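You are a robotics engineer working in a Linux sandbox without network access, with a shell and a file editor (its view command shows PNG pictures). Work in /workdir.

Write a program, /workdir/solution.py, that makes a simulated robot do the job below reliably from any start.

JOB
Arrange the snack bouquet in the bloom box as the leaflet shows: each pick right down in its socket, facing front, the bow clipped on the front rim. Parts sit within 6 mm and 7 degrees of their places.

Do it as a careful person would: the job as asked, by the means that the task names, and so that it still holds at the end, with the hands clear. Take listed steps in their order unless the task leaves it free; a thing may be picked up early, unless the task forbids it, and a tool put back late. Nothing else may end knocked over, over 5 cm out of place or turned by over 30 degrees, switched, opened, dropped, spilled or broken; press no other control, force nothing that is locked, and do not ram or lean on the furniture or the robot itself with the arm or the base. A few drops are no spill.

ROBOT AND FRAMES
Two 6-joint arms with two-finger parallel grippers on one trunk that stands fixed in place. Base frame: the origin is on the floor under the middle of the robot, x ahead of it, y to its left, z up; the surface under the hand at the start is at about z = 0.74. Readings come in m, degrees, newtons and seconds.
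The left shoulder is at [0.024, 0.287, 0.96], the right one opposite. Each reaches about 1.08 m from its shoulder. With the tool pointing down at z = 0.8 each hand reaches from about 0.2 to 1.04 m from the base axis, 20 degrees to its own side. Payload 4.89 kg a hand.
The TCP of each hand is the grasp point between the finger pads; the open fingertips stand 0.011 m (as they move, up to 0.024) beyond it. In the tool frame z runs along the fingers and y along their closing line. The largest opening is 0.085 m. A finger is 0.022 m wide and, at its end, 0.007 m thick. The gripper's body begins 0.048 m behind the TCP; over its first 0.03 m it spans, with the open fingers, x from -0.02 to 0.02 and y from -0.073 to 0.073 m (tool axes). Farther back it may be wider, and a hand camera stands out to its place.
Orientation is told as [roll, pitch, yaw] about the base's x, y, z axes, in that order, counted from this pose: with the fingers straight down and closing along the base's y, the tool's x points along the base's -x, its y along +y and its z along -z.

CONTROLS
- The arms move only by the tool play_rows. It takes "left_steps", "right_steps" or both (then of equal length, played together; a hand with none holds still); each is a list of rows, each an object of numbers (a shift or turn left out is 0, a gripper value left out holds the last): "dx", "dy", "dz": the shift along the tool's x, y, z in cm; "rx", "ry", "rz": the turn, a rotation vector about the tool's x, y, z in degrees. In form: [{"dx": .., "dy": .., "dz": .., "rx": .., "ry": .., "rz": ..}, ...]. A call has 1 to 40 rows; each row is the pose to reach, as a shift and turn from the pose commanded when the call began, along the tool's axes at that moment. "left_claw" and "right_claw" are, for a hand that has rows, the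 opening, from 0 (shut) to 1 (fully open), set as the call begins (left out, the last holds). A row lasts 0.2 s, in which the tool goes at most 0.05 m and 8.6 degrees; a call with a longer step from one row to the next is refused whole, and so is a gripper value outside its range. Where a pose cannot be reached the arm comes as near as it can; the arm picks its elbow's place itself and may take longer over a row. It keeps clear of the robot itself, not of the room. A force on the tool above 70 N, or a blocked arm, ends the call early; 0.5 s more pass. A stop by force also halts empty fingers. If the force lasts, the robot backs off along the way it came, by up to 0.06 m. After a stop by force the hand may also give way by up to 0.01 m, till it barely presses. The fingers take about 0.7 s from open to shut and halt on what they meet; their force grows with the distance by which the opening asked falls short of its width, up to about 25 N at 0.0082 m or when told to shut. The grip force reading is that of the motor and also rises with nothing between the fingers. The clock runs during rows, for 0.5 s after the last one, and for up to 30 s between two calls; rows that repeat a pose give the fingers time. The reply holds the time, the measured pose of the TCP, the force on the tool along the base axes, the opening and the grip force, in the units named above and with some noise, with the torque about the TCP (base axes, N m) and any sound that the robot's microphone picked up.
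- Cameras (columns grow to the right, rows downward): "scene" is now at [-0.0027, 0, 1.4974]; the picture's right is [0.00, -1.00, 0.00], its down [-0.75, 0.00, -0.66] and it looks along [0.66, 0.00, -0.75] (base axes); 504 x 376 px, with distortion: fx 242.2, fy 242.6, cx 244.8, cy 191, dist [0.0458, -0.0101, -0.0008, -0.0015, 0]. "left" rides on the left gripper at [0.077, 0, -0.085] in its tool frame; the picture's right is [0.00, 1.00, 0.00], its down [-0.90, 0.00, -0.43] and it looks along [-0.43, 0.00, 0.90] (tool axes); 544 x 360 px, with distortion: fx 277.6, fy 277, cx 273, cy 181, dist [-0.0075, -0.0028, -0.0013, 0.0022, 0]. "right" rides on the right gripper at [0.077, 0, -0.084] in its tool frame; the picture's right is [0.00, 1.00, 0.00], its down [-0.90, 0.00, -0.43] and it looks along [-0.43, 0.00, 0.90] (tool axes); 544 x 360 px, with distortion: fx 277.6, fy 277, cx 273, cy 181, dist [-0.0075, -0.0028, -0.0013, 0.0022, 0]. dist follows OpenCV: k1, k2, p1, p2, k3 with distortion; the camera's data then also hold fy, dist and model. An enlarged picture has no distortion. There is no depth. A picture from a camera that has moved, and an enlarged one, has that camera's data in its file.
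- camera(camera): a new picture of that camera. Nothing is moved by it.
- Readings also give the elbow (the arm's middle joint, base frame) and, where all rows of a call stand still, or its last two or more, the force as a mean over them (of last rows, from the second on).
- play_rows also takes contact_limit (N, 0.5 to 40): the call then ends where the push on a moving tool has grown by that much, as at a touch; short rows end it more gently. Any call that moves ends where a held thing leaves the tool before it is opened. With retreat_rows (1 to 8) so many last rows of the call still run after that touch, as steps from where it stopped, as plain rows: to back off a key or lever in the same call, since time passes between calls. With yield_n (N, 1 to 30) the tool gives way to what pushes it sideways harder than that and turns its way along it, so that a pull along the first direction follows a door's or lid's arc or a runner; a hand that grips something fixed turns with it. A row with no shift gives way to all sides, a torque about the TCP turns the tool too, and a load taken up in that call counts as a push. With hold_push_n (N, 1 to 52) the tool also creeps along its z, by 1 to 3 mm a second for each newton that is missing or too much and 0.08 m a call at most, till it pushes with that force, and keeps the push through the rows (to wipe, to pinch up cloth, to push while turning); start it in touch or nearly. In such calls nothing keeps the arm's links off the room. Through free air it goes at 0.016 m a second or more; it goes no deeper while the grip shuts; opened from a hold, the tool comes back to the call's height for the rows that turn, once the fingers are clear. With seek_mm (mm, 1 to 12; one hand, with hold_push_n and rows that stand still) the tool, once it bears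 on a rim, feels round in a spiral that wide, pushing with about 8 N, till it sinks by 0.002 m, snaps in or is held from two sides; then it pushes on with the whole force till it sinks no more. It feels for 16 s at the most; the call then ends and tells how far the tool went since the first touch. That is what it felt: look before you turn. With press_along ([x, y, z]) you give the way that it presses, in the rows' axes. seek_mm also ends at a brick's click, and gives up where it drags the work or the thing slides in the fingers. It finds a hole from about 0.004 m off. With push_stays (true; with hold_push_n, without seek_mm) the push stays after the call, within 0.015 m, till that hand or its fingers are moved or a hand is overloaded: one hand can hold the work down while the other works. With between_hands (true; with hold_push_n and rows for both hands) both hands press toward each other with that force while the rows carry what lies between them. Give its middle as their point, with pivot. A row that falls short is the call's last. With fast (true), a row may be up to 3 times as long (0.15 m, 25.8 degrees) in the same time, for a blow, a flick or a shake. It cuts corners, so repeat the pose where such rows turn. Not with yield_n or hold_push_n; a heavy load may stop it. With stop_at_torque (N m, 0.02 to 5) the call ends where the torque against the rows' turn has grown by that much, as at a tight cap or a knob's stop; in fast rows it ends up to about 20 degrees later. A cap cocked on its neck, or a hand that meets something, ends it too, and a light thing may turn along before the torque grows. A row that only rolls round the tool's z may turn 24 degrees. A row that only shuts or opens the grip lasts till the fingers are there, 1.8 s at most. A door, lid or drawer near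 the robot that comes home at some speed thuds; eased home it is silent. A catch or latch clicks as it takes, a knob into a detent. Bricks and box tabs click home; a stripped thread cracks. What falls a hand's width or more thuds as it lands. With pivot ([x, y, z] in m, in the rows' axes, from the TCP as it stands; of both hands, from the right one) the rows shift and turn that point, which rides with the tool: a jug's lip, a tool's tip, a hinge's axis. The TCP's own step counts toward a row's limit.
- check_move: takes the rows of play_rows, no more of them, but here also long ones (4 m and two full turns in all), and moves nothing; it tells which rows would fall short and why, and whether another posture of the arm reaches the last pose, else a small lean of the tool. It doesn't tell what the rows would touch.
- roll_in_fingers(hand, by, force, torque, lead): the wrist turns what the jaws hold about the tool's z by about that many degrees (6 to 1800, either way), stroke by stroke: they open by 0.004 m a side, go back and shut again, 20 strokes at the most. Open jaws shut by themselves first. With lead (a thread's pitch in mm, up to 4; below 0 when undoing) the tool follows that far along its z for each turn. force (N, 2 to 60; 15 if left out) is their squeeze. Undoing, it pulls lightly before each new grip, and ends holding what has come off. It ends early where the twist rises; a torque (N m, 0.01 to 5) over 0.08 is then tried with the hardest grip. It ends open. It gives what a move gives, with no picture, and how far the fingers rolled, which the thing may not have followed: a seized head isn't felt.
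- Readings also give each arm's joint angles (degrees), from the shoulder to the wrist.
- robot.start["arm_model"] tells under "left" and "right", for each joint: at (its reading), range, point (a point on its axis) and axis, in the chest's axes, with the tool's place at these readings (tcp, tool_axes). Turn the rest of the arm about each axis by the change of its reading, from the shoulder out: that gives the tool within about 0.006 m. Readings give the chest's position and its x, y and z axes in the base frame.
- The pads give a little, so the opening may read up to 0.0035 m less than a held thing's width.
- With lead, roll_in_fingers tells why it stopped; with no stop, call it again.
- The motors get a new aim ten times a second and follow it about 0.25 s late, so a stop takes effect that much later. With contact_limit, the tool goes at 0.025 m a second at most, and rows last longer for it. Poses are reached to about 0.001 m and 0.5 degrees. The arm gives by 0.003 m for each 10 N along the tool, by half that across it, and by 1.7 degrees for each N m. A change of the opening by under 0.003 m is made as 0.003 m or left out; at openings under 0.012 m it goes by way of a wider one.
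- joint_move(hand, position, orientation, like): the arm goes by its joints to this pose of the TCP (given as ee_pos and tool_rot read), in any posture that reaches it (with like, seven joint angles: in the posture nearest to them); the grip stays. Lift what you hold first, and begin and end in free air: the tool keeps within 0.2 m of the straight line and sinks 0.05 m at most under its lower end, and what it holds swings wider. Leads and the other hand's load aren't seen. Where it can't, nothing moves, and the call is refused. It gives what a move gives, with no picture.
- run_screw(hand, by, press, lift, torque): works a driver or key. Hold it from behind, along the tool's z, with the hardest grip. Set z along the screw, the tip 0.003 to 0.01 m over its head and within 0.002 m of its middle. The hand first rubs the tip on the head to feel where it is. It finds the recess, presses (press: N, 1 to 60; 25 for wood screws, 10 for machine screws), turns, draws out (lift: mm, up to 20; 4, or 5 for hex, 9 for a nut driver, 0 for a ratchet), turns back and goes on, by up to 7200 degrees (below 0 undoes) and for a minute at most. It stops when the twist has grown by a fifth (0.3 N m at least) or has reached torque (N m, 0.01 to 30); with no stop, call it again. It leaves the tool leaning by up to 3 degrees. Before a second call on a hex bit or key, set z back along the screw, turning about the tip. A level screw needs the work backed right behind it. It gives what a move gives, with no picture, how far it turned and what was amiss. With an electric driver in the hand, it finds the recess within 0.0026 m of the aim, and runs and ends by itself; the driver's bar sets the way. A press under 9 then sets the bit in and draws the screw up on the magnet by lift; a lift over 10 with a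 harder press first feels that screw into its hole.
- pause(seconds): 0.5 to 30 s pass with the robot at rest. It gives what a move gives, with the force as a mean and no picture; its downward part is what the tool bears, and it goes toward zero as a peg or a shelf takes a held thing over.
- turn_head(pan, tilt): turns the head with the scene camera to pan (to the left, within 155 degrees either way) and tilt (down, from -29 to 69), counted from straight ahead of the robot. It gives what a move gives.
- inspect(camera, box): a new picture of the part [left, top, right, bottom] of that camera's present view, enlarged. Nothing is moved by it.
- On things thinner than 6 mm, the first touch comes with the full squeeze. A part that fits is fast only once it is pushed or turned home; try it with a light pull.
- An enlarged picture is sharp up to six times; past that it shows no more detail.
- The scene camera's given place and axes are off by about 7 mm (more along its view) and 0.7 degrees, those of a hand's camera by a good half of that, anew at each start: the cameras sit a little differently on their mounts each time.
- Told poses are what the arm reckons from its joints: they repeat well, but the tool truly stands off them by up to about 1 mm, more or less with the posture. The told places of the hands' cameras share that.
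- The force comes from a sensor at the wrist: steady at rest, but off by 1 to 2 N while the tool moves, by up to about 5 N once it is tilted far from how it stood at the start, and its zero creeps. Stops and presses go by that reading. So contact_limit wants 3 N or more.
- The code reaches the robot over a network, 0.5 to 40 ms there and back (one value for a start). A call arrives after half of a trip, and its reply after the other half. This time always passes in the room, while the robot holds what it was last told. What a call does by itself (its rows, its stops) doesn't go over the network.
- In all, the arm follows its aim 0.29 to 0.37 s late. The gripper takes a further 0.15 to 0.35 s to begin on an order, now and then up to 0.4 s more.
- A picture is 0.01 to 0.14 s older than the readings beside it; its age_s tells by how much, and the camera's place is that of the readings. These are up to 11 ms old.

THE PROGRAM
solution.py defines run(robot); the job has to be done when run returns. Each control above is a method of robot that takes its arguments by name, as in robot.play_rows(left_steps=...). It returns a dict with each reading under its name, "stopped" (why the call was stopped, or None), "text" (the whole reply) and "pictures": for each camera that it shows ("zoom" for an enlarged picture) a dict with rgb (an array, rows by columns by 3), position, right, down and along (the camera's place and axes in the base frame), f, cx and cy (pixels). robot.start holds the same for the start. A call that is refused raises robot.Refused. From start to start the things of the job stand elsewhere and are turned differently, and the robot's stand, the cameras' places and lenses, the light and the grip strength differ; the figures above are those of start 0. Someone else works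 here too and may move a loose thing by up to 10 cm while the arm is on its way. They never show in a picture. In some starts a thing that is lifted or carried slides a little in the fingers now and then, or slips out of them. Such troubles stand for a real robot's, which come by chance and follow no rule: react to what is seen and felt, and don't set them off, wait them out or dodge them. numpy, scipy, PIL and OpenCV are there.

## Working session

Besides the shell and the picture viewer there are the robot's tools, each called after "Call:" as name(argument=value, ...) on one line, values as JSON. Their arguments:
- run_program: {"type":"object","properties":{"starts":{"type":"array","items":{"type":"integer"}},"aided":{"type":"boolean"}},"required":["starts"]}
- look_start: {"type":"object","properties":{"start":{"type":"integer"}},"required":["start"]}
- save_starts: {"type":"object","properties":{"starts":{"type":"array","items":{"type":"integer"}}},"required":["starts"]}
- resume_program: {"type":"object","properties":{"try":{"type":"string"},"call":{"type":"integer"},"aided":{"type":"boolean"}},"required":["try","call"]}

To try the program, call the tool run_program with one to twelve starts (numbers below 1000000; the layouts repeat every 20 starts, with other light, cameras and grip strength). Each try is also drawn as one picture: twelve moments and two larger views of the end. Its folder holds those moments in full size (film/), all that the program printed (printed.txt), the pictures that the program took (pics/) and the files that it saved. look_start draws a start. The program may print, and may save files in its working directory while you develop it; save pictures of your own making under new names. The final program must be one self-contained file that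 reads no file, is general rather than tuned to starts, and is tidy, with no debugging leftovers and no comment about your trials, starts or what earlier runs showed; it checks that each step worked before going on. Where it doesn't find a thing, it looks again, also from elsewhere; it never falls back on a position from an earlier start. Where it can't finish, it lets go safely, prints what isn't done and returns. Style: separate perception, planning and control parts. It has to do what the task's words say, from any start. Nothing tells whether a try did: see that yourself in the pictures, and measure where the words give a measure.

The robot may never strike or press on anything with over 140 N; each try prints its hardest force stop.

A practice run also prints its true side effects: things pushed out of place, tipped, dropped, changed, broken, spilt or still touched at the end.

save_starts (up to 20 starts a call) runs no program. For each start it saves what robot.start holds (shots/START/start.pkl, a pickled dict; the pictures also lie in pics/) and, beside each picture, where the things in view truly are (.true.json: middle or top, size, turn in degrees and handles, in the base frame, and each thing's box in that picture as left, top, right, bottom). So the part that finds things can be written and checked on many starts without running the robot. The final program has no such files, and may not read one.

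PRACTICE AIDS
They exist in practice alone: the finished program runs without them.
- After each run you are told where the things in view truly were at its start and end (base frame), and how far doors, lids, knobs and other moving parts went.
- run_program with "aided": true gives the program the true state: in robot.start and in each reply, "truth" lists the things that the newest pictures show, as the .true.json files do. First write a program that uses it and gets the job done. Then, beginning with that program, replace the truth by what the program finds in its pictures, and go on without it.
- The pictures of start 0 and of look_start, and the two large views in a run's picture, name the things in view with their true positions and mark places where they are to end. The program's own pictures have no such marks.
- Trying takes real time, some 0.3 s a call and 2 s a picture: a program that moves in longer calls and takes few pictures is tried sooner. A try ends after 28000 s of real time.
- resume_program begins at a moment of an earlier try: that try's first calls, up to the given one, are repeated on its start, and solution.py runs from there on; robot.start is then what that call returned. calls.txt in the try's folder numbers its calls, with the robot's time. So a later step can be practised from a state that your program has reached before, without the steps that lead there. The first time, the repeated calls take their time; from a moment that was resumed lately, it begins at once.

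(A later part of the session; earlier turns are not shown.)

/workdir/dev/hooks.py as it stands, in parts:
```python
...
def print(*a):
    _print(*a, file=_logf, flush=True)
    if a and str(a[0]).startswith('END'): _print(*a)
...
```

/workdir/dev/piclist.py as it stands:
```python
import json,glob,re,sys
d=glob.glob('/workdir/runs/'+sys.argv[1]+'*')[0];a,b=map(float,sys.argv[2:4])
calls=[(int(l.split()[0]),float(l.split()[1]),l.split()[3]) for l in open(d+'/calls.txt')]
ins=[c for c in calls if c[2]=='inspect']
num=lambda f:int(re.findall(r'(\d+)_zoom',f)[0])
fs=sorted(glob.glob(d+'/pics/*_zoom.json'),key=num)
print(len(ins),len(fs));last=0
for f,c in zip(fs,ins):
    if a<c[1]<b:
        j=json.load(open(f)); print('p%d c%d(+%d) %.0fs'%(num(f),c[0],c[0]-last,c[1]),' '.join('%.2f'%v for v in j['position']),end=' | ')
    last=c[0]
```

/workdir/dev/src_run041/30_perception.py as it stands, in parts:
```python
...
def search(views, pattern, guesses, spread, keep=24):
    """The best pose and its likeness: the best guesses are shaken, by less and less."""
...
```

```bash
cd /workdir && sed -n 421,830p src/50_control.py
```

```text
            else:
                break
        return None

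    def gauge(self, hand, part):
        """Measure how the part sits in the fingers, with the cameras of both hands."""
        helper, kind = self.world.other(hand), part.model
        points, views = apply(part.pose, np.vstack([kind.foot, kind.head])), []
        for tool in gauge_views(self.world, hand, kind, hand.pose, part.pose)[1]:
            self.move(helper, tool)
            views.append(helper.view(points, 0.02, self.arms(), MM))
        if len(views) < 2:
            raise NoWay(f"no room to look at the {kind.name} in the hand")
        hand.pause(0.5)
        found = find_held(views + [hand.view(points, 0.02, self.arms())], part, hand.pose, hand.gap)
        if found is None:
            raise NoWay(f"the {kind.name} is not to be seen in the hand")
        part.local = inv(hand.pose) @ found

    def audit(self):
        """Look from several sides at what has newly been put in the box, and go after what does not stand there."""
        world, box = self.world, self.world.box
        self.go_after()
        parts = [part for part in world.load(box) if part.home and not part.checked]
        if not parts:
            return
        points = np.vstack([apply(box.pose, ring(95, 56, 69))] + [signs_of(part) for part in parts])
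        views = self.look_round(self.nearest_hand(box.pose[:3, 3]), points, 0.03, world.things(box, *self.hands), 4,
                                (35, 50), (0.34, 0.42), world.things(*parts, *self.hands))
        self.locate(box, views, 0)
        for part in parts:
            part.checked = presence(views, part, world.things(part, *self.hands)) > 0.57
        self.go_after([part for part in parts if not part.checked])

    def go_after(self, parts=()):
        """Find the box and the racks if they are in doubt, and then these parts and others that have got away."""
        for part in parts:
            self.lose(part)
            part.doubted = True
        for stand in self.world.stands():
            if stand.doubted:
                self.find_again(stand)
        for part in [part for part in self.world.missing if part.doubted]:
            part.doubted = False
            self.recover(part.model, part.pose[:3, 3])

    # ---- handling ----

    def grasp(self, hand, part, grip, width, pinched=False):
        """From a little way off, close the fingers on a part; at its very end they may touch what it lies on."""
        goal = part.pose @ grip
        part.misses += 1
        if hand.feel(goal, 2 * MM):
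            if apart(hand.pose, goal)[0] > 0.008:
                raise Trouble(f"the fingers met something on their way to the {part.model.name}")
            hand.line(hand.pose @ shift(z=fingertip(hand.gap) - fingertip(width)))
        hand.fingers(0)
        if not max(width - 0.008, EMPTY) < hand.gap < width + 0.009:
            raise Trouble(f"the fingers did not close on the {part.model.name}")
        part.pass_to(hand)
        part.misses, part.pinched = 0, pinched

    def take(self, hand, part, grip):
        """Take a part by its head, and draw it out of where it stands or leans."""
        stand, kind, axis = part.carrier, part.model, way_out(part.model, part.pose)
        self.make_way_for(hand)
        if stand:
            self.open_to(hand, FULL_GAP)
            self.hover(hand, backed_off(part.pose @ grip, axis, LIFT), stand)
            if kind is BOW:
                part.local = inv(stand.pose) @ find_on_post(hand.view(signs_of(part), 0.06, self.arms()), part.pose)
        self.open_to(hand, kind.opening)
        self.move(hand, backed_off(part.pose @ grip, axis, LIFT))
        try:
            self.grasp(hand, part, grip, kind.thickness)
        except Trouble:
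            gone = hand.gap < EMPTY
            self.withdraw(hand, kind.opening, axis)
            if stand:
                self.hover(hand, hand.pose, stand)
                if gone:
                    self.lose(part)
            raise
        if stand:
            hand.feel(pose(axis * LIFT) @ hand.pose, 4 * MM, 12)
        else:
            self.lift(hand, part, unit(axis + 1.1 * UP))

    def lift(self, hand, part, liked):
        """Take a loose part into the open, and see that what it lay at has stayed in its place."""
        stands = self.world.stands_at(part)
        self.ease_out(hand, liked, 10)
        for stand in stands:
            self.watch(hand, stand)

    def pick_up(self, part, seat):
        """Lift a loose part: by its head if the fingers get round that well, or else with a pinch, for which it may
        first have to be drawn into the open."""
        world, kind = self.world, part.model
        for _ in range(3):
            found = self.study(kind, part.pose, part)
            if found is None:
                self.lose(part)
                raise Trouble(f"the {kind.name} is not where it lay")
            part.local = found
            cost, hand, grip = plan_fetch(world, part, seat)
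            rescue = None if cost + 3 * part.misses < 8 else plan_rescue(world, part, seat)
            if rescue:
                return self.pinch(part, *rescue)
            drag = None if min(cost, abs(cost - DETOUR)) + 3 * part.misses < 14 else plan_drag(world, part)
            if drag:
                self.drag(part, *drag)
            elif np.isfinite(cost):
                return self.take(hand, part, grip)
            else:
                break
        raise NoWay(f"no way to pick up the {kind.name} where it lies")

    def drag(self, part, hand, tool, step):
        self.make_way_for(hand)
        self.open_to(hand, 0)
        self.move(hand, pose(UP * 0.03) @ tool)
        part.misses += 1
        if hand.feel(pose(UP * -0.015) @ tool, MM):
            hand.bear_down(6, step)
        hand.feel(pose(UP * 0.03) @ hand.pose, 4 * MM, 20)

    def pinch(self, part, hand, grip, width, opening):
        world, tool = self.world, part.pose @ grip
        self.make_way_for(hand)
        self.open_to(hand, opening)
        self.move(hand, tool @ shift(z=-LIFT))
        view = hand.view(signs_of(part), 0.04, self.arms())
        if presence([view], part, world.things(part, *self.hands)) < 0.25 and not part.misses:
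            part.misses += 1
            raise Trouble(f"the {part.model.name} is not where it lay")
        try:
            self.grasp(hand, part, grip, width, pinched=True)
        except Trouble:
            self.withdraw(hand, opening, -tool[:3, 2])
            raise
        self.lift(hand, part, -tool[:3, 2])

    def hand_over(self, giver, part, seat):
        """Give a pinched part to the other hand, which takes it by its head."""
        world, kind, taker = self.world, part.model, self.world.other(giver)
        grips, costs = box_grips(world, taker, part, seat)
        _, place = plan_meeting(world, giver, kind, inv(part.local), grips, costs)
        if place is None or part.misses > 1:
            raise NoWay(f"no way to pass the {kind.name} from hand to hand")
        self.move(giver, place @ inv(part.local))
        if kind is not BOW:
            self.gauge(giver, part)
        cost, grip = plan_taking(world, giver, kind, giver.pose, part.pose, grips, costs, room=MM)
        if np.isinf(cost):
            raise NoWay(f"the {kind.name} has slid too far in the fingers")
        self.open_to(taker, kind.opening)
        self.move(taker, backed_off(part.pose @ grip, part.pose[:3, 2], LIFT))
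        try:
            self.grasp(taker, part, grip, kind.thickness)
        except Trouble:
            self.withdraw(taker, kind.opening, part.pose[:3, 2])
            raise
        self.withdraw(giver, giver.gap + 0.02, -giver.pose[:3, 2])
        self.rest(giver)

    def push_in(self, hand, part, tool):
        """Push a pick from just over its socket right down; False if it stops short, or nothing drags on it."""
        axis, halfway = part.pose[:3, 2], part.model.way_in[2][2, 3]

        def left():
            return (hand.pose - tool(0))[:3, 3] @ axis

        def drag():
            """The force along the stick, and how much of it may come from rubbing on the socket's outside."""
            extra = hand.force() - free
            return extra @ axis, FRICTION * np.linalg.norm(np.cross(extra, axis))

        free = hand.force()
        if hand.feel(tool(halfway), MM, 10) and left() > halfway + 0.005:
            return False
        push, rub = drag()
        if push < max(1.5, 0.8 + rub):
            hand.feel(tool(halfway / 2), MM, 10)
            push, rub = drag()
            hand.line(tool(left() + 0.005))
            back, back_rub = drag()
            if push - back < max(1.5, 0.6 + rub + back_rub) or -back < 0.2 * push:
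                return False
        for force in (9, 16, 28):
            before = left()
            hand.feel(tool(-0.009), MM, force)
            if left() < 0.0015 or before - MM < left() < 0.004:
                break
        return left() < 0.008

    def clip_on(self, hand, part, tool):
        """Push the bow down on the rim as far as the grip holds; False if its clip does not take the rim."""
        free = hand.force()
        hand.feel(tool(part.model.way_in[2][2, 3]), MM, FIRM)
        return hand.is_caught(free)

    def press_home(self, bow, seat):
        """Press the bow right down on the rim with the shut fingertips, no harder than it takes."""
        box = self.world.box
        hand, press = plan_press(self.world, bow, seat)

        def tool(offset):
            return box.pose @ pose(offset) @ press

        self.open_to(hand, 0)
        self.hover(hand, tool(BEFORE_PRESS), box)
        self.move(hand, tool(BEFORE_PRESS))
        hand.feel(tool(BEFORE_PRESS * UP), 2 * MM, 6)
        for force in (15, 28, 40, 50):
            touched = hand.feel(tool(-0.022 * UP), MM, force if force <= 40 else TOUCH)
            if force > 40:
                hand.bear_down(force)
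            left = (hand.pose - box.pose @ press)[2, 3]
            if left < 0.0025:
                break
        hand.feel(pose(UP * 0.008) @ hand.pose, 2 * MM, 40)
        hand.feel(tool(BEFORE_PRESS), 3 * MM, 20)
        if not touched or left < -0.006:
            self.go_after([bow])
        if not -0.006 <= left < 0.004:
            raise Trouble("the bow did not go home")
        bow.local, bow.home = seat, True

    def set_in(self, hand, part, seat):
        """Take the held part to its seat and let it go there."""
        world, kind, box = self.world, part.model, self.world.box
        clear, over, _ = (shift(*NUDGES[part.misses % len(NUDGES)]) @ T for T in kind.way_in)

        def tool(offset):
            return box.pose @ seat @ offset @ inv(part.local)

        def lowered(height):
            return tool(shift(*over[:2, 3], height))

        self.move(hand, plan_station(world, hand, part, tool(clear)))
        self.gauge(hand, part)
        if kind is BOW and abs(part.local[1, 2]) > np.sin(np.radians(MOST_SKEW)):
            raise NoWay("the bow sits too much askew in the fingers to be pushed on")
        if np.isinf(world.mover(hand, hand.gap).strain(np.array([[tool(over), lowered(0)]]), -0.0035)):
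            raise NoWay(f"no room to put the {kind.name} in as it is held")
        gauged = hand.gap
        self.hover(hand, tool(clear), box)
        self.move(hand, tool(clear))
        self.watch(hand, box)
        if abs(hand.gap - gauged) > MM:
            raise Trouble(f"the {kind.name} has slid in the fingers")
        blocked = (all(hand.feel(tool(over), 2 * MM, force) for force in (TOUCH, 6))
                   and apart(hand.pose, tool(over))[0] > 0.003)
        if not blocked:
            hand.settle(tool(over))
        if blocked or not (self.clip_on if kind is BOW else self.push_in)(hand, part, lowered):
            part.misses += 1
            if not blocked:
                hand.feel(tool(over), 2 * MM, 30)
            hand.feel(tool(clear), 2 * MM, 10)
            raise Trouble(f"the {kind.name} did not go into its seat")
        part.carrier, part.home = box, kind is not BOW
        part.local = seat if part.home else seat @ shift(z=0.012)
        self.withdraw(hand, kind.opening, part.pose[:3, 2])

    def withdraw(self, hand, opening, up):
        """Open the fingers and draw them back."""
        hand.fingers(opening)
        hand.feel(backed_off(hand.pose, up, LIFT), 4 * MM, 6)

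    def park(self, hand):
        """Take a hand out of the way; one that holds a part stays over the table."""
        if self.world.load(hand):
            place = self.world.bare[0] + (0, 0.1 * hand.arm.sign, hand.pose[2, 3] - TABLE)
            self.move(hand, above(self.world, hand, pose(place, hand.pose[:3, :3]), self.world.racks[1]))
        else:
            self.rest(hand)

    def lay_down(self, hand, part):
        """Lower a held part onto bare table and let it go."""
        self.make_way_for(hand)
        tool = plan_laying(self.world, hand, part)
        self.move(hand, pose(UP * LIFT) @ tool)
        hand.feel(tool, 2 * MM)
        self.lose(part)
        self.withdraw(hand, hand.gap + 0.016, UP)

    # ---- the job ----

    def held(self):
        return [part for hand in self.hands for part in self.world.load(hand)]

    def attempt(self, action, *arguments):
        """The trouble that an action meets, or None."""
        try:
            action(*arguments)
        except Trouble as trouble:
            self.take_stock(trouble)
            return trouble
        return None

    def take_stock(self, trouble):
        """After a trouble, make sure of what is held and of where things stand."""
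        for _ in range(3):
            print(f"Trouble: {trouble}.")
            for stand in self.world.stands():
                stand.doubted |= isinstance(trouble, Bump)
            try:
                return self.go_after([part for part in self.held() if part.carrier.is_empty()])
            except Trouble as further:
                trouble = further

    def persist(self, action, *arguments):
        """Whether an action goes through within a few attempts."""
        return any(self.attempt(action, *arguments) is None for _ in range(3))

    def fetch(self, kind, seat, choice):
        """Get a part of the kind into a hand: first one astray at the box, then one from a rack, then a loose one."""
        world = self.world
        plans = [(*plan_fetch(world, part, seat), part) for part in world.waiting(kind) if part.carrier]

        def order(plan):
            return world.box not in world.stands_at(plan[3]), plan[0]

        plans = sorted((plan for plan in plans if np.isfinite(plan[0])), key=order)[:1]
        plans = sorted(plans + [(np.inf, None, None, part) for part in world.waiting(kind) if not part.carrier],
                       key=order)
        if not plans:
            raise NoWay(f"no grip takes the {kind.name} to its place")
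        _, hand, grip, part = plans[choice % len(plans)]
        if hand:
            self.take(hand, part, grip)
        else:
            self.pick_up(part, seat)

    def fill(self, kind, seat, choice):
        """Fill one seat, going on from where things stand."""
        self.go_after()
        for part in self.held():
            if part.model is not kind:
                self.lay_down(part.carrier, part)
        if not (self.held() or kind is BOW and self.world.waiting(BOW)[0].carrier is self.world.box):
            self.fetch(kind, seat, choice)
        for part in self.held():
            if part.pinched:
                self.hand_over(part.carrier, part, seat)
            self.set_in(part.carrier, part, seat)
        if kind is BOW:
            self.press_home(*self.world.waiting(BOW), seat)

    def empty_seats(self, step):
        return [(kind, seat) for kind, seat in step
                if not any(part.home and part.local is seat for part in self.world.parts)]

    def let_go(self):
        for _ in range(3):
            for part in self.held():
                self.attempt(self.lay_down, part.carrier, part)

    def work_on(self, step, searching):
        """Fill a step's empty seats; picks that are not at hand are searched for, or else left for later."""
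        for kind, seat in self.empty_seats(step):
            stuck = 0
            for choice in range(TRIES):
                if not self.empty_seats([(kind, seat)]):
                    break
                if searching and not self.world.waiting(kind):
                    self.persist(self.hunt, kind)
                if not self.world.waiting(kind):
                    break
                stuck = stuck + 1 if isinstance(self.attempt(self.fill, kind, seat, choice), NoWay) else 0
                if stuck > 1 and not self.held():
                    break
                if stuck > 1:
                    self.let_go()
                    stuck = 0
            self.let_go()

    def complete(self, step):
        self.work_on(step, searching=False)
        for _ in range(2):
            self.work_on(step, searching=True)
            self.persist(self.audit)
            if not self.empty_seats(step):
                break

    def arrange(self):
        """Do the steps in their order; then try once more what could not be done in its turn."""
        if self.persist(self.survey):
            for step in LEAFLET + LEAFLET:
                if self.empty_seats(step):
                    self.complete(step)

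    def finish(self):
        """Leave the hands empty and clear, and tell what is not done."""
        self.let_go()
        for hand in self.hands:
            self.attempt(self.rest, hand)
        for number, step in enumerate(LEAFLET, 1):
            for kind, _ in self.empty_seats(step):
                print(f"Not done: in step {number}, one {kind.name} is not in its place.")


def run(robot):
    job = Job(robot)
    try:
        job.arrange()
    finally:
        job.finish()
```

```bash
cd /workdir && ls runs/041_start133 runs/041_start133/pics | head -60; python3 dev/piclist.py 041_start133 0 200 | head -70; cat dev/t_roll.py | head -30; cat dev/sheet.py; cat dev/lib.py
```

```text
runs/041_start133:
calls.txt
film
film.png
pics
printed.txt
solution.py

runs/041_start133/pics:
000_left.json
000_left.png
000_right.json
000_right.png
000_scene.json
000_scene.png
005_zoom.json
005_zoom.png
007_zoom.json
007_zoom.png
010_zoom.json
010_zoom.png
012_zoom.json
012_zoom.png
014_zoom.json
014_zoom.png
019_zoom.json
019_zoom.png
021_zoom.json
021_zoom.png
023_zoom.json
023_zoom.png
030_zoom.json
030_zoom.png
033_zoom.json
033_zoom.png
035_zoom.json
035_zoom.png
038_zoom.json
038_zoom.png
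040_zoom.json
040_zoom.png
042_zoom.json
042_zoom.png
050_zoom.json
050_zoom.png
052_zoom.json
052_zoom.png
054_zoom.json
054_zoom.png
057_zoom.json
057_zoom.png
059_zoom.json
059_zoom.png
061_zoom.json
061_zoom.png
064_zoom.json
064_zoom.png
066_zoom.json
066_zoom.png
069_zoom.json
105 105
p5 c4(+4) 8s -0.00 -0.00 1.50 | p7 c6(+2) 11s -0.02 -0.00 1.48 | p10 c8(+2) 15s 0.42 -0.24 1.21 | p12 c10(+2) 17s 0.41 -0.20 1.21 | p14 c12(+2) 18s 0.39 -0.24 1.18 | p19 c15(+3) 28s 0.35 0.01 1.21 | p21 c17(+2) 29s 0.35 0.05 1.21 | p23 c19(+2) 31s 0.33 0.01 1.18 | p30 c24(+5) 48s 0.66 -0.08 1.04 | p33 c26(+2) 50s 0.63 -0.06 1.04 | p35 c28(+2) 52s 0.61 -0.06 1.04 | p38 c30(+2) 56s 0.58 -0.12 1.04 | p40 c32(+2) 59s 0.61 -0.14 1.04 | p42 c34(+2) 61s 0.63 -0.14 1.04 | p50 c39(+5) 79s 0.68 -0.12 1.04 | p52 c41(+2) 82s 0.66 -0.14 1.04 | p54 c43(+2) 84s 0.63 -0.14 1.04 | p57 c45(+2) 88s 0.61 -0.08 1.04 | p59 c47(+2) 90s 0.63 -0.06 1.04 | p61 c49(+2) 92s 0.65 -0.06 1.04 | p64 c51(+2) 100s 0.59 -0.42 1.10 | p66 c53(+2) 105s 0.68 -0.20 1.10 | p69 c55(+2) 108s 0.85 -0.27 1.10 | p73 c58(+3) 115s -0.01 -0.04 1.50 | p75 c60(+2) 119s 0.63 -0.39 1.17 | p78 c62(+2) 123s 0.69 -0.23 1.17 | p80 c64(+2) 127s 0.82 -0.28 1.17 | p84 c67(+3) 134s -0.01 -0.03 1.50 | p86 c69(+2) 138s 0.63 -0.39 1.17 | p89 c71(+2) 142s 0.69 -0.23 1.17 | p91 c73(+2) 145s 0.82 -0.28 1.17 | p95 c76(+3) 152s -0.01 -0.03 1.50 | p97 c78(+2) 157s 0.63 -0.39 1.17 | p100 c80(+2) 161s 0.69 -0.23 1.17 | p102 c82(+2) 164s 0.82 -0.28 1.17 | p106 c85(+3) 171s -0.00 -0.00 1.50 | p108 c87(+2) 174s -0.02 -0.00 1.48 | p110 c89(+2) 178s 0.41 -0.24 1.22 | p113 c91(+2) 179s 0.41 -0.20 1.21 | p115 c93(+2) 181s 0.39 -0.24 1.18 | p119 c96(+3) 190s 0.35 0.01 1.21 | p121 c98(+2) 192s 0.35 0.05 1.21 | p123 c100(+2) 194s 0.33 0.01 1.18 | exec(open('/workdir/dev/lib.py').read())
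import json
def pv(n,cam):
    p=json.load(open('/workdir/runs/036_start128/pics/%d_zoom.json'%n));p['rgb']=cv2.imread('/workdir/runs/036_start128/pics/%d_zoom.png'%n)[:,:,::-1].copy();return View(p,cam,Solids(),2*MM)
for ns in ((683,685,689),(708,712,716),(738,742,744),(762,764,766),(797,802,804),(819,823,827)):
    cam=Camera();vs=[pv(n,cam) for n in ns];T,s=find_loose(vs,COCONUT,np.array([.67,.13,.79]),.08);f=fit(vs,COCONUT.solids,T,spread_of(.003,(4,4,3)),.003,step=MM)
    print(ns,'%.2f'%s,f.pose[:3,3],'roll %.0f'%np.degrees(np.arctan2(f.pose[2,0],-f.pose[2,1])))
for r in sorted(glob.glob('/workdir/runs/02[5-9]*')+glob.glob('/workdir/runs/03[0-5]*')):
    try: L=open(r+'/log.txt').read().split('\n')
    except OSError: continue
    for i,l in enumerate(L):
        m=re.search(r' pinch (.*) (left|right)',l)
        if not m or 'EXC' in l or m[1]=='bow': continue
        try:
            wd=float(re.search(r'plan_rescue.* ([\d.]+) [\d.]+\)',[x for x in L[i-4:i] if 'plan_rescue' in x][-1])[1])
            if abs(wd-.008)<1e-4: continue
            W=at_line(r,i+1,True);p=[p for p in W.parts if p.model.name==m[1] and p.carrier is None];h=[h for h in W.hands if h.side==m[2]][0];p=min(p,key=lambda p:apart(p.pose,h.pose)[0])
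            c=[x for x in L[i:i+12] if 'closed' in x or 'EXC in pinch' in x][:2]
            print(r[14:],m[1],wd,'roll %.0f'%np.degrees(np.arctan2(p.pose[2,0],-p.pose[2,1])),'skew %.0f'%np.degrees(np.arcsin(abs(h.pose[:3,1]@p.pose[:3,:2]).min())),[' '.join(x.split()[2:5]) if 'closed' in x else x[-45:] for x in c])
        except Exception as e: print(r[14:],'?',repr(e)[:40])
"""sheet.py RUN n n n ... : contact sheet of pics -> v.png"""
import sys,cv2,numpy as np,glob
d=glob.glob('/workdir/runs/'+sys.argv[1]+'*')[0]
ims=[]
for n in sys.argv[2:]:
    im=cv2.imread(glob.glob(f'{d}/pics/{int(n):03d}_*.png')[0]); im=cv2.resize(im,(480,318),interpolation=cv2.INTER_AREA)
    cv2.putText(im,n,(5,22),0,0.7,(0,255,255),2); ims.append(im)
while len(ims)%4: ims.append(ims[0]*0)
cv2.imwrite('/workdir/v.png',np.vstack([np.hstack(ims[i:i+4]) for i in range(0,len(ims),4)]))
import glob,pickle,time,sys
_src=''.join(open(f).read() for f in sorted(glob.glob('/workdir/src/*.py')))
open('/tmp/_all.py','w').write(_src)
exec(compile(_src,'/tmp/_all.py','exec'))
np.set_printoptions(precision=2,suppress=True,linewidth=170)
def rpy(p,r): return pose(p,Rotation.from_euler('xyz',r,degrees=True).as_matrix())@DOWN
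def ld(f,cam=None,known=None):
    p=pickle.load(open(f,'rb'));k=Solids() if known is None else known
    if 'ee' in p:k=k+gripper(p['gap']).grown(.001).at(rpy(p['ee'],p['rot']))
    v=View(p,cam or Camera(),k);v.raw=p;return v
def draw(v,solids,T=np.eye(4),im=None,sc=2,col=(255,255,0),step=1.5*MM):
    if im is None:im=cv2.resize(np.clip(v.image*180,0,255).astype(np.uint8)[:,:,::-1],None,fx=sc,fy=sc,interpolation=cv2.INTER_CUBIC)
    s=solids.at(T);s=Solids(s.poses,s.halves,np.where(s.colours=='','x',s.colours))
    P,_,_=outline(s,edge_points(s,step),Solids(),v.pose[:3,3]);P=P[apply(inv(v.pose),P)[:,2]>.01]
    for u in (v.project(P)+.5)*sc-.5:cv2.circle(im,(int(round(u[0])),int(round(u[1]))),0 if sc<2 else 1,col,-1)
    return im
def mont(ims,cols,out='/workdir/v.png',sc=1,rot=True):
    ims=[i[::-1,::-1] if rot else i for i in ims]
    h=max(i.shape[0] for i in ims);w=max(i.shape[1] for i in ims)
    ims=[cv2.copyMakeBorder(np.ascontiguousarray(i),0,h-i.shape[0],0,w-i.shape[1],0) for i in ims]
    while len(ims)%cols: ims.append(np.zeros_like(ims[0]))
    m=np.vstack([np.hstack(ims[i:i+cols]) for i in range(0,len(ims),cols)])
    if sc!=1:m=cv2.resize(m,None,fx=sc,fy=sc,interpolation=cv2.INTER_CUBIC if sc>1 else cv2.INTER_AREA)
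    cv2.imwrite(out,m)
def yaw(T): return np.degrees(np.arctan2(T[1,0],T[0,0]))
def tbox(truth):
    t=[t for t in truth if t['name']=='bloom box'][0];return shift(*t['centre'][:2],TABLE)@turn('z',t['yaw'])
def track(truth,i):
    if i==0:t=[t for t in truth if t['name']=='greeting pick'][0];return shift(*t['centre'][:2],TABLE)@turn('z',t['yaw'])@shift(-.048,-.03)
    w=[t for t in truth if t['name']=='wafer pick'];return shift(*np.mean([t['centre'][:2] for t in w],0),TABLE)@turn('z',w[0]['yaw'])@shift(0,.039)
_CAMS={}
def lv(run,n,cam=None):
    """view n of a run folder"""
    d=pickle.load(open(f'{rdir(run)}/v{n:03d}.pk','rb'));p=dict(d['pic']);p['rgb']=cv2.imdecode(np.frombuffer(p['png'],np.uint8),1)
    c=cam or Camera()
    if cam is None: c.mount=d['mount']
    c.casts=list(d['casts'][:-1]);v=View(p,c,Solids(*d['known']),d['slack']);v.raw=d;v.id=n;return v
def rdir(run): return run if '/' in str(run) else sorted(glob.glob(f'/workdir/runs/{run}*'))[0]
def groups(views,pattern,T,blur): return [(n,w,round(float(likeness(views,[(n,w,p)],T[None],blur)[0]),2)) for n,w,p in pattern]
KINDS={k.name:k for k in (PINK_DAISY,WHITE_DAISY,OWL,GREETING,COCONUT,WAFER,MONEY,BOW,BOX,RACKS[0][0],RACKS[1][0])}
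class H:
    def __init__(s,side,p=None,gap=.085):
        s.side=side;s.arm=Arm(side);s.gap=gap;s.trail=[];s.home=shift(.4,.62*s.arm.sign,1.12)@DOWN;s.pose=s.home if p is None else p
    solids=Hand.solids
def world_of(w,hands=None,clutter=None):
    W=World([H(k,*(hands[k] if hands else ())) for k in ('left','right')]);by={h.side:h for h in W.hands};by[None]=None
    for n,T,c,*fl in w['things']:
        t=Thing(KINDS[n],T,by[c]);t.home,t.pinched=fl or (c=='bloom box',c in('left','right') and n!='bow' and abs(T[1,0])>.7)
        if t.home: t.local=min((s for st in LEAFLET for k,s in st),key=lambda s:apart(s,T)[0])
        if n=='bloom box':W.box=by[n]=t
        elif 'rack' in n:W.racks.append(t);by[n]=t
        else:W.parts.append(t)
    W.bare=w['bare'];W.missing=[Thing(KINDS[n],pose(p)) for n,p in w['missing']]
    W.clutter=Solids() if clutter is None else Solids(*clutter,['']*len(clutter[1]))
    return W
def endw(run):
    e=pickle.load(open(rdir(run)+'/end.pk','rb'));return world_of(e['world'],None,e['clutter'])
def resid(v,solids,T,im=None,sc=2,reach=3,step=3*MM):
    """draws matched edge points: green <1px, yellow else, red none; returns im, list"""
    if im is None:im=cv2.resize(np.clip(v.image*180,0,255).astype(np.uint8)[:,:,::-1],None,fx=sc,fy=sc,interpolation=cv2.INTER_CUBIC)
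    cam=inv(T)@v.pose;P,A,C=outline(solids,edge_points(solids,step),v.known.at(inv(T)),cam[:3,3]);L=apply(inv(cam),P);u=v.pixels(L)
    k=((u>6)&(u<np.array(v.hue.shape[::-1])-7)).all(1);P,A,C,L,u=P[k],A[k],C[k],L[k],u[k]
    if not len(P): return im,(P,C,np.zeros(0))
    n,o=match_edges(v,L,A@cam[:3,:3],C,reach)
    for p,oo in zip((u+.5)*sc-.5,o):cv2.circle(im,(int(round(p[0])),int(round(p[1]))),1,(0,0,255) if np.isnan(oo) else (0,255,0) if abs(oo)<1 else (0,255,255) if oo>0 else (255,100,0),-1)
    return im,(P,C,o*L[:,2]/v.f*1000)
def crop(im,v,P,sc=2,m=10):
    u=v.project(P)*sc;a=np.clip(u.min(0)-m,0,None).astype(int);b=(u.max(0)+m).astype(int);return im[a[1]:b[1],a[0]:b[0]]
import re
def at_line(run,line,after=False):
    """world at the last view before a log line (or the first after it)"""
    L=open(rdir(run)+'/log.txt').read().split('\n');t=int(re.match(r' *(\d+)',[l for l in L[:line] if re.match(r' *\d+ c',l)][-1])[1])
    fs=sorted(glob.glob(rdir(run)+'/v*.pk'));lo,hi=0,len(fs)-1
    while lo<hi:
        m=(lo+hi+1)//2
        if pickle.load(open(fs[m],'rb'))['t']<=t+.5: lo=m
        else: hi=m-1
    d=pickle.load(open(fs[lo+after],'rb'));e=pickle.load(open(rdir(run)+'/end.pk','rb'));W=world_of(d['world'],d['hands'],e['clutter']);W.truth=d['truth'];W.n=lo+after+1
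    return W
def blockers(W,hand,tool,gap,*without,load=Solids(),lim=.003):
    q=hand.arm.joints(tool[None])
    if not hand.arm.allows(q)[0]: return 'reach %s'%q[0].round()
    items=[(t.model.name+('@'+(t.carrier.model.name[:5] if isinstance(t.carrier,Thing) else 'hand') if t.carrier else ''),t.solids()) for t in [W.box]+W.racks+W.parts if t not in without and t.carrier not in without]+[('clutter',W.clutter),('table',TABLETOP),('trunk',TRUNK)]
    r=[(n,Mover(hand.arm,gripper(gap)+load,s).room(q,.02)[0]) for n,s in items if len(s)]
    return ' '.join('%s:%.0f'%(n,x*1000) for n,x in r if x<lim)
def tru(v,name):
    return [(np.array(t['centre'])*1000).round().tolist()+[t['yaw'],t.get('tilt')] for t in v.raw['truth'] or [] if name in t['name']]
def nviews(r): return len(glob.glob(rdir(r)+'/v*.pk'))
def at_view(r,n):
    v=lv(r,n);e=pickle.load(open(rdir(r)+'/end.pk','rb'));return v,world_of(v.raw['world'],v.raw['hands'],e['clutter'])
def im(r,n): return np.clip(lv(r,n).image*180,0,255).astype(np.uint8)[:,:,::-1]
def history(r,name,a=1,b=None,tol=2):
    """prints each new true pose of the named things"""
    seen=[]
    for n in range(a,(b or nviews(r))+1):
        d=pickle.load(open(f'{rdir(r)}/v{n:03d}.pk','rb'))
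        for t in d['truth'] or []:
            x=np.array([*np.array(t['centre'])*1000,t['yaw'],t.get('tilt') or 0]) if name in t['name'] else None
            if x is not None and not any(abs(x-y).max()<=tol for y in seen): seen.append(x);print('v%d t%d %s'%(n,d['t'],t['name'][:8]),x.round().astype(int).tolist())
```

```bash
cd /workdir && python3 dev/sheet.py 041_start133 5 7 10 50 64 66 69 75
```

```text
(no output)
```

View /workdir/v.png

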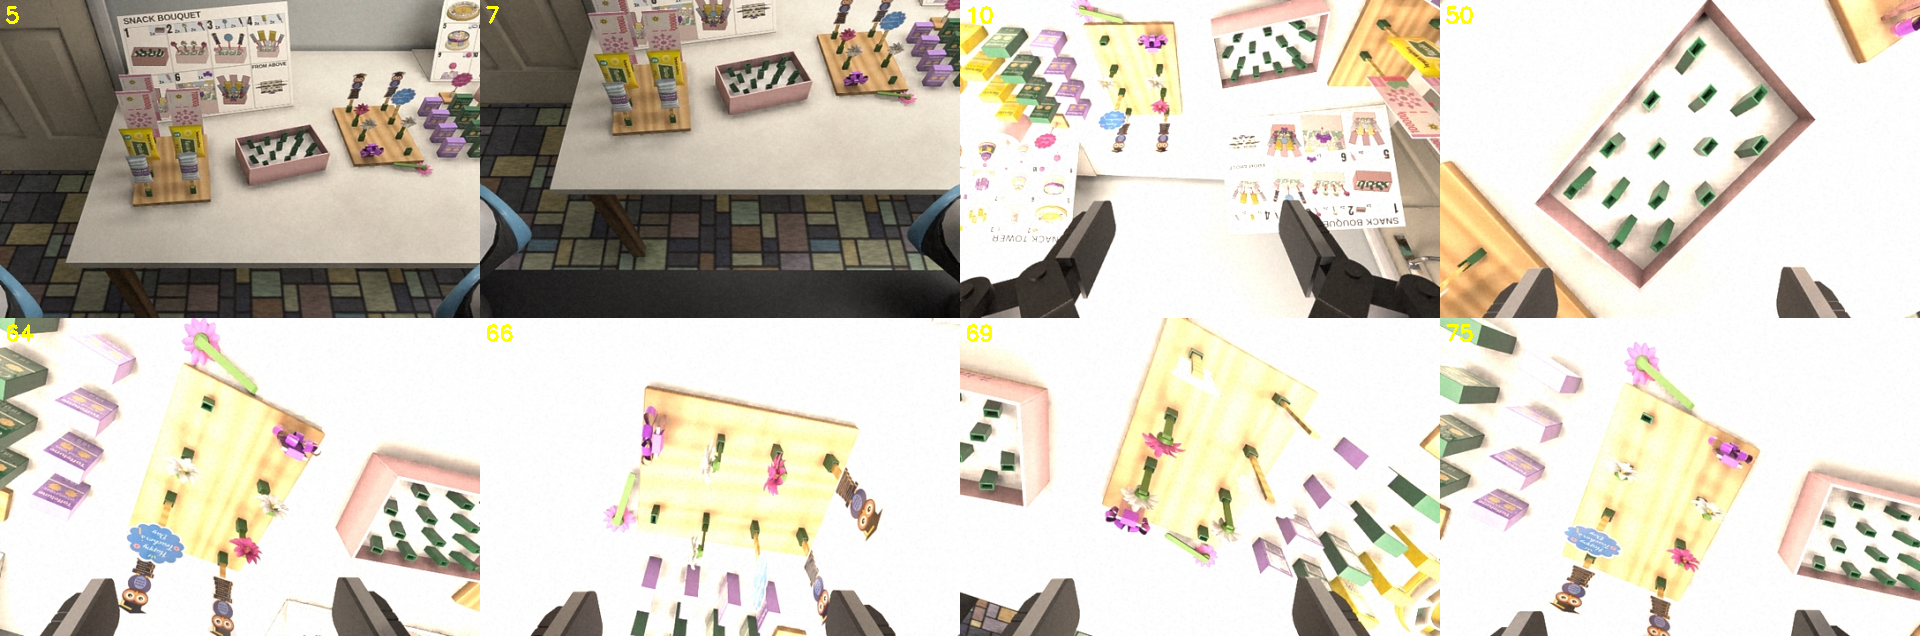

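```bash
cd /workdir && ls shots | tr '\n' ' '; cat > dev/t_expo.py <<'E'
import glob,cv2,numpy as np,re
seen={}
for d in sorted(glob.glob('/workdir/runs/*_start*'))+sorted(glob.glob('/workdir/shots/*')):
    n=int(re.search(r'(\d+)$',d)[1])
    if n in seen: continue
    r=[]
    for c in ('scene','left','right'):
        f=glob.glob(f'{d}/pics/000_{c}.png')
        if not f: break
        im=cv2.imread(f[0]);r+=[(im.min(2)>=250).mean(),np.percentile(im[...,1],80)]
    else: seen[n]=r
for n,r in sorted(seen.items(),key=lambda x:-max(x[1][0::2]))[:30]: print(n,n%20,'scene %.2f %d left %.2f %d right %.2f %d'%tuple(r))
print(len(seen))
a=np.array(list(seen.values()));print(np.percentile(a[:,1::2],(0,5,25,50,75,95,100),axis=0))
E
python3 dev/t_expo.py; df -h /workdir | tail -1
```

```text
0 1 10 11 12 13 14 15 16 17 18 19 2 3 4 5 6 7 8 9 133 13 scene 0.00 191 left 0.00 203 right 0.55 255
97 17 scene 0.03 218 left 0.08 208 right 0.00 177
83 3 scene 0.06 212 left 0.00 203 right 0.00 207
91 11 scene 0.06 210 left 0.00 197 right 0.00 202
43 3 scene 0.05 220 left 0.00 235 right 0.00 227
2 2 scene 0.04 206 left 0.00 195 right 0.00 214
75 15 scene 0.00 206 left 0.03 241 right 0.00 211
63 3 scene 0.00 193 left 0.00 175 right 0.03 251
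14 14 scene 0.00 187 left 0.02 227 right 0.00 170
112 12 scene 0.00 208 left 0.02 208 right 0.00 220
62 2 scene 0.00 193 left 0.01 235 right 0.00 184
99 19 scene 0.01 202 left 0.00 168 right 0.00 189
0 0 scene 0.01 188 left 0.00 189 right 0.00 213
121 1 scene 0.01 205 left 0.00 185 right 0.00 217
72 12 scene 0.01 223 left 0.00 192 right 0.00 178
74 14 scene 0.00 200 left 0.00 209 right 0.00 193
118 18 scene 0.00 189 left 0.00 162 right 0.00 166
11 11 scene 0.00 195 left 0.00 198 right 0.00 231
80 0 scene 0.00 163 left 0.00 216 right 0.00 233
40 0 scene 0.00 172 left 0.00 220 right 0.00 226
81 1 scene 0.00 214 left 0.00 204 right 0.00 193
65 5 scene 0.00 172 left 0.00 124 right 0.00 183
76 16 scene 0.00 170 left 0.00 142 right 0.00 184
90 10 scene 0.00 188 left 0.00 191 right 0.00 200
98 18 scene 0.00 192 left 0.00 201 right 0.00 207
110 10 scene 0.00 173 left 0.00 175 right 0.00 211
113 13 scene 0.00 185 left 0.00 197 right 0.00 163
4 4 scene 0.00 188 left 0.00 172 right 0.00 175
5 5 scene 0.00 185 left 0.00 174 right 0.00 177
49 9 scene 0.00 174 left 0.00 209 right 0.00 176
106
[[135.   121.   137.  ]
 [151.25 142.75 156.25]
 [172.   162.   168.5 ]
 [180.   180.   184.5 ]
 [190.75 197.75 200.75]
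 [210.75 215.75 226.75]
 [223.   241.   255.  ]]
/dev/vda        252G   14G   68G  17% /
```

```bash
cd /workdir && python3 dev/sheet.py 041_start133 19 30 38 57 73 78 80 14
```

```text
(no output)
```

View /workdir/v.png

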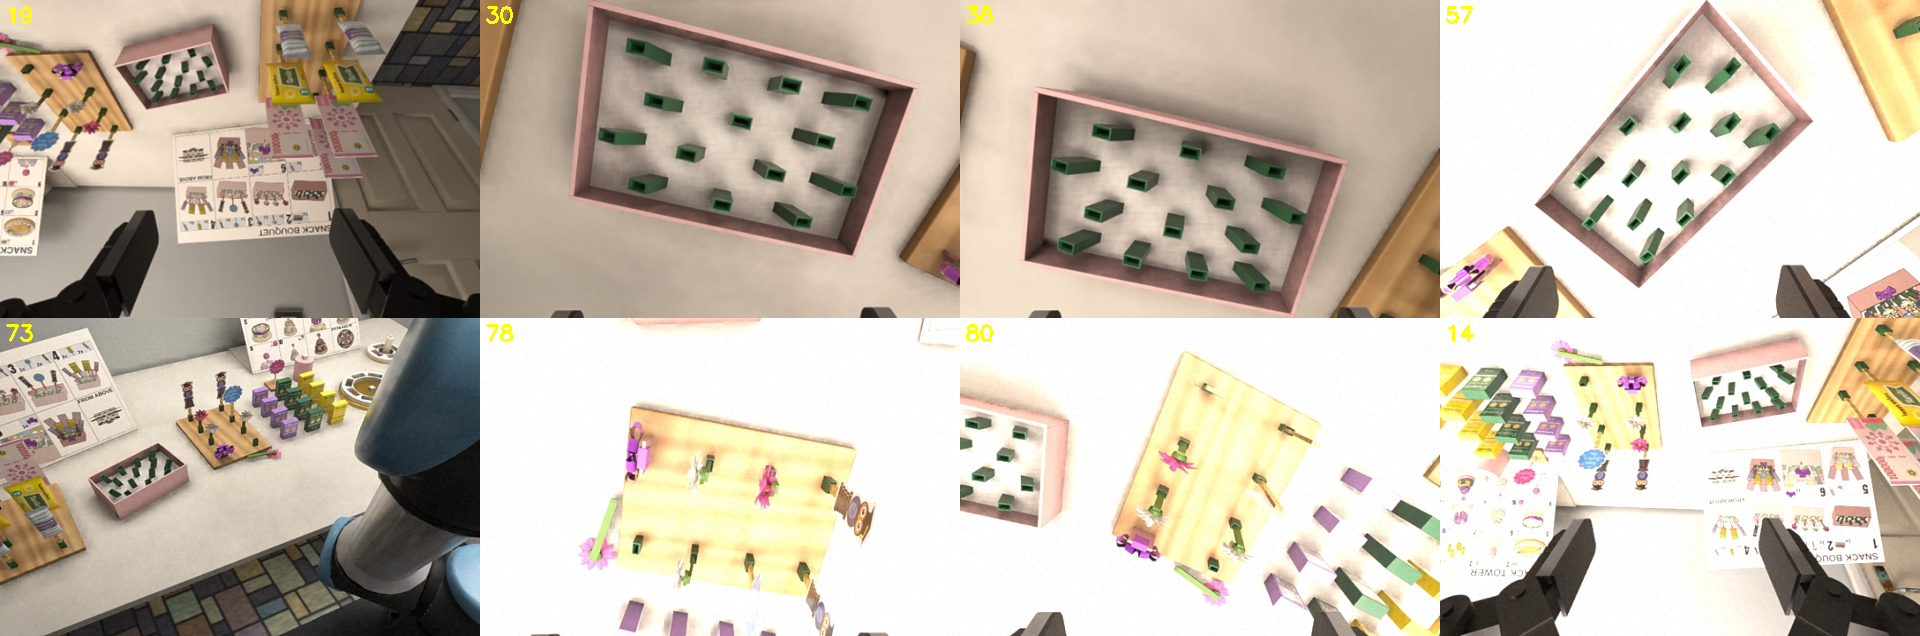

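```bash
cd /workdir && cat runs/041_start133/pics/064_zoom.json; echo; cat > dev/t_expo2.py <<'E'
import glob,cv2,numpy as np,re
seen={}
for d in sorted(glob.glob('/workdir/runs/*_start*'))[::-1]:
    n=int(re.search(r'(\d+)$',d)[1])
    fs=sorted(glob.glob(f'{d}/pics/0[1-9]?_zoom.png'))
    if n in seen or len(fs)<20: continue
    c=[(cv2.imread(f).min(2)>=250).mean() for f in fs]
    seen[n]=(max(c),np.mean(c),d[14:],fs[np.argmax(c)][-12:])
for n,r in sorted(seen.items(),key=lambda x:-x[1][0])[:16]: print(n,n%20,'%.2f %.2f %s %s'%r)
print(len(seen))
E
python3 dev/t_expo2.py; python3 -c "
import cv2,numpy as np
cv2.imwrite('v.png',np.hstack([cv2.resize(cv2.imread(f'runs/041_start133/pics/000_{c}.png'),(544,360)) for c in ('left','scene','right')]))"
```

```text
{"position": [0.588, -0.4227, 1.0961], "right": [-0.4929, 0.8701, 0.0012], "down": [0.7263, 0.4105, 0.5514], "along": [0.4792, 0.2727, -0.8343], "f": 352.0, "cx": 261.3, "cy": 232.1, "age_s": 0.047}
133 13 0.73 0.35 041_start133 059_zoom.png
63 3 0.12 0.01 028_start63 071_zoom.png
40 0 0.12 0.01 026_start40 019_zoom.png
80 0 0.07 0.00 031_start80 019_zoom.png
98 18 0.06 0.00 031_start98 099_zoom.png
43 3 0.02 0.00 026_start43 012_zoom.png
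51 11 0.02 0.00 026_start51 014_zoom.png
49 9 0.01 0.00 026_start49 019_zoom.png
138 18 0.01 0.00 041_start138 012_zoom.png
91 11 0.01 0.00 032_start91 014_zoom.png
120 0 0.01 0.00 036_start120 074_zoom.png
129 9 0.01 0.00 036_start129 019_zoom.png
75 15 0.01 0.00 029_start75 012_zoom.png
99 19 0.00 0.00 031_start99 018_zoom.png
116 16 0.00 0.00 035_start116 010_zoom.png
67 7 0.00 0.00 028_start67 018_zoom.png
96
```

View /workdir/v.png

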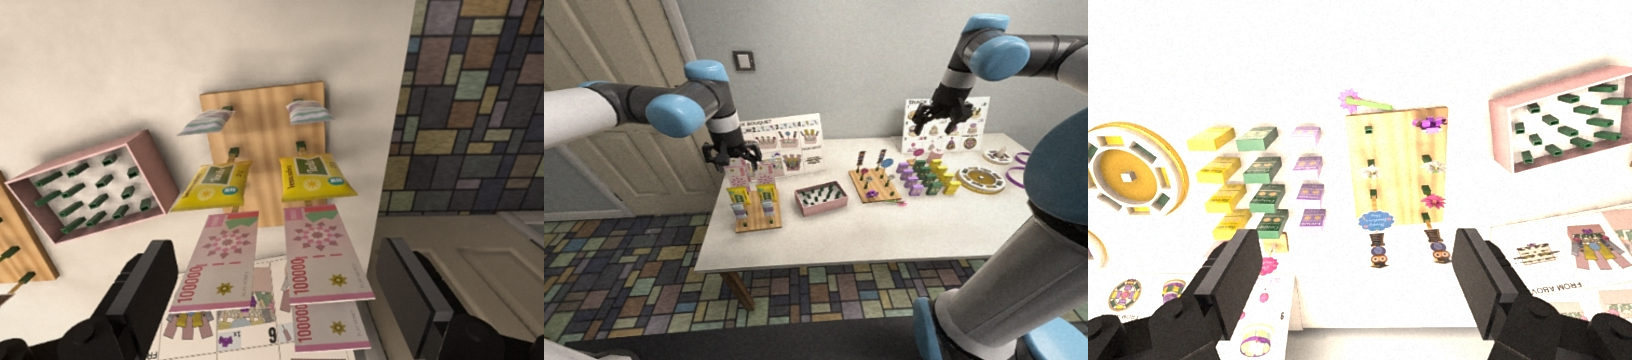

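Call:
save_starts(starts=[1000,1001,1002,1003,1004,1005,1006,1007,1008,1009,1010,1011,1012,1013,1014,1015,1016,1017,1018,1019])

```text
shots/1000: start.pkl, pics/000_scene.true.json, pics/000_right.true.json, pics/000_left.true.json
shots/1001: start.pkl, pics/000_scene.true.json, pics/000_right.true.json, pics/000_left.true.json
shots/1002: start.pkl, pics/000_scene.true.json, pics/000_right.true.json, pics/000_left.true.json
shots/1003: start.pkl, pics/000_scene.true.json, pics/000_right.true.json, pics/000_left.true.json
shots/1004: start.pkl, pics/000_scene.true.json, pics/000_right.true.json, pics/000_left.true.json
shots/1005: start.pkl, pics/000_scene.true.json, pics/000_right.true.json, pics/000_left.true.json
shots/1006: start.pkl, pics/000_scene.true.json, pics/000_right.true.json, pics/000_left.true.json
shots/1007: start.pkl, pics/000_scene.true.json, pics/000_right.true.json, pics/000_left.true.json
shots/1008: start.pkl, pics/000_scene.true.json, pics/000_right.true.json, pics/000_left.true.json
shots/1009: start.pkl, pics/000_scene.true.json, pics/000_right.true.json, pics/000_left.true.json
shots/1010: start.pkl, pics/000_scene.true.json, pics/000_right.true.json, pics/000_left.true.json
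shots/1011: start.pkl, pics/000_scene.true.json, pics/000_right.true.json, pics/000_left.true.json
shots/1012: start.pkl, pics/000_scene.true.json, pics/000_right.true.json, pics/000_left.true.json
shots/1013: start.pkl, pics/000_scene.true.json, pics/000_right.true.json, pics/000_left.true.json
shots/1014: start.pkl, pics/000_scene.true.json, pics/000_right.true.json, pics/000_left.true.json
shots/1015: start.pkl, pics/000_scene.true.json, pics/000_right.true.json, pics/000_left.true.json
shots/1016: start.pkl, pics/000_scene.true.json, pics/000_right.true.json, pics/000_left.true.json
shots/1017: start.pkl, pics/000_scene.true.json, pics/000_right.true.json, pics/000_left.true.json
shots/1018: start.pkl, pics/000_scene.true.json, pics/000_right.true.json, pics/000_left.true.json
shots/1019: start.pkl, pics/000_scene.true.json, pics/000_right.true.json, pics/000_left.true.json
```

```bash
cd /workdir; wc -l runs/041_start142/calls.txt; sed -n 1,3p runs/041_start142/calls.txt; grep -n -i "stopp" runs/041_start142/calls.txt | grep -v "as much as" | cut -c1-220 | head -20; tail -3 runs/041_start142/calls.txt | cut -c1-200; ls runs/041_start142/film
```

```text
1325 runs/041_start142/calls.txt
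1 4.2 s play_rows
2 7.2 s play_rows
3 8.3 s turn_head
1323 3192.4 s play_rows
1324 3192.4 s inspect
1325 3199.2 s play_rows
00_0s.png
01_56s.png
02_160s.png
03_254s.png
04_505s.png
05_777s.png
06_1076s.png
07_1329s.png
08_1831s.png
09_2258s.png
10_2930s.png
11_3199s.png
```

Call:
save_starts(starts=[1020,1021,1022,1023,1024,1025,1026,1027,1028,1029,1030,1031,1032,1033,1034,1035,1036,1037,1038,1039])

```text
shots/1020: start.pkl, pics/000_scene.true.json, pics/000_right.true.json, pics/000_left.true.json
shots/1021: start.pkl, pics/000_scene.true.json, pics/000_right.true.json, pics/000_left.true.json
shots/1022: start.pkl, pics/000_scene.true.json, pics/000_right.true.json, pics/000_left.true.json
shots/1023: start.pkl, pics/000_scene.true.json, pics/000_right.true.json, pics/000_left.true.json
shots/1024: start.pkl, pics/000_scene.true.json, pics/000_right.true.json, pics/000_left.true.json
shots/1025: start.pkl, pics/000_scene.true.json, pics/000_right.true.json, pics/000_left.true.json
shots/1026: start.pkl, pics/000_scene.true.json, pics/000_right.true.json, pics/000_left.true.json
shots/1027: start.pkl, pics/000_scene.true.json, pics/000_right.true.json, pics/000_left.true.json
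shots/1028: start.pkl, pics/000_scene.true.json, pics/000_right.true.json, pics/000_left.true.json
shots/1029: start.pkl, pics/000_scene.true.json, pics/000_right.true.json, pics/000_left.true.json
shots/1030: start.pkl, pics/000_scene.true.json, pics/000_right.true.json, pics/000_left.true.json
shots/1031: start.pkl, pics/000_scene.true.json, pics/000_right.true.json, pics/000_left.true.json
shots/1032: start.pkl, pics/000_scene.true.json, pics/000_right.true.json, pics/000_left.true.json
shots/1033: start.pkl, pics/000_scene.true.json, pics/000_right.true.json, pics/000_left.true.json
shots/1034: start.pkl, pics/000_scene.true.json, pics/000_right.true.json, pics/000_left.true.json
shots/1035: start.pkl, pics/000_scene.true.json, pics/000_right.true.json, pics/000_left.true.json
shots/1036: start.pkl, pics/000_scene.true.json, pics/000_right.true.json, pics/000_left.true.json
shots/1037: start.pkl, pics/000_scene.true.json, pics/000_right.true.json, pics/000_left.true.json
shots/1038: start.pkl, pics/000_scene.true.json, pics/000_right.true.json, pics/000_left.true.json
shots/1039: start.pkl, pics/000_scene.true.json, pics/000_right.true.json, pics/000_left.true.json
```

Call:
save_starts(starts=[1040,1041,1042,1043,1044,1045,1046,1047,1048,1049,1050,1051,1052,1053,1054,1055,1056,1057,1058,1059])

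```text
shots/1040: start.pkl, pics/000_scene.true.json, pics/000_right.true.json, pics/000_left.true.json
shots/1041: start.pkl, pics/000_scene.true.json, pics/000_right.true.json, pics/000_left.true.json
shots/1042: start.pkl, pics/000_scene.true.json, pics/000_right.true.json, pics/000_left.true.json
shots/1043: start.pkl, pics/000_scene.true.json, pics/000_right.true.json, pics/000_left.true.json
shots/1044: start.pkl, pics/000_scene.true.json, pics/000_right.true.json, pics/000_left.true.json
shots/1045: start.pkl, pics/000_scene.true.json, pics/000_right.true.json, pics/000_left.true.json
shots/1046: start.pkl, pics/000_scene.true.json, pics/000_right.true.json, pics/000_left.true.json
shots/1047: start.pkl, pics/000_scene.true.json, pics/000_right.true.json, pics/000_left.true.json
shots/1048: start.pkl, pics/000_scene.true.json, pics/000_right.true.json, pics/000_left.true.json
shots/1049: start.pkl, pics/000_scene.true.json, pics/000_right.true.json, pics/000_left.true.json
shots/1050: start.pkl, pics/000_scene.true.json, pics/000_right.true.json, pics/000_left.true.json
shots/1051: start.pkl, pics/000_scene.true.json, pics/000_right.true.json, pics/000_left.true.json
shots/1052: start.pkl, pics/000_scene.true.json, pics/000_right.true.json, pics/000_left.true.json
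shots/1053: start.pkl, pics/000_scene.true.json, pics/000_right.true.json, pics/000_left.true.json
shots/1054: start.pkl, pics/000_scene.true.json, pics/000_right.true.json, pics/000_left.true.json
shots/1055: start.pkl, pics/000_scene.true.json, pics/000_right.true.json, pics/000_left.true.json
shots/1056: start.pkl, pics/000_scene.true.json, pics/000_right.true.json, pics/000_left.true.json
shots/1057: start.pkl, pics/000_scene.true.json, pics/000_right.true.json, pics/000_left.true.json
shots/1058: start.pkl, pics/000_scene.true.json, pics/000_right.true.json, pics/000_left.true.json
shots/1059: start.pkl, pics/000_scene.true.json, pics/000_right.true.json, pics/000_left.true.json
```

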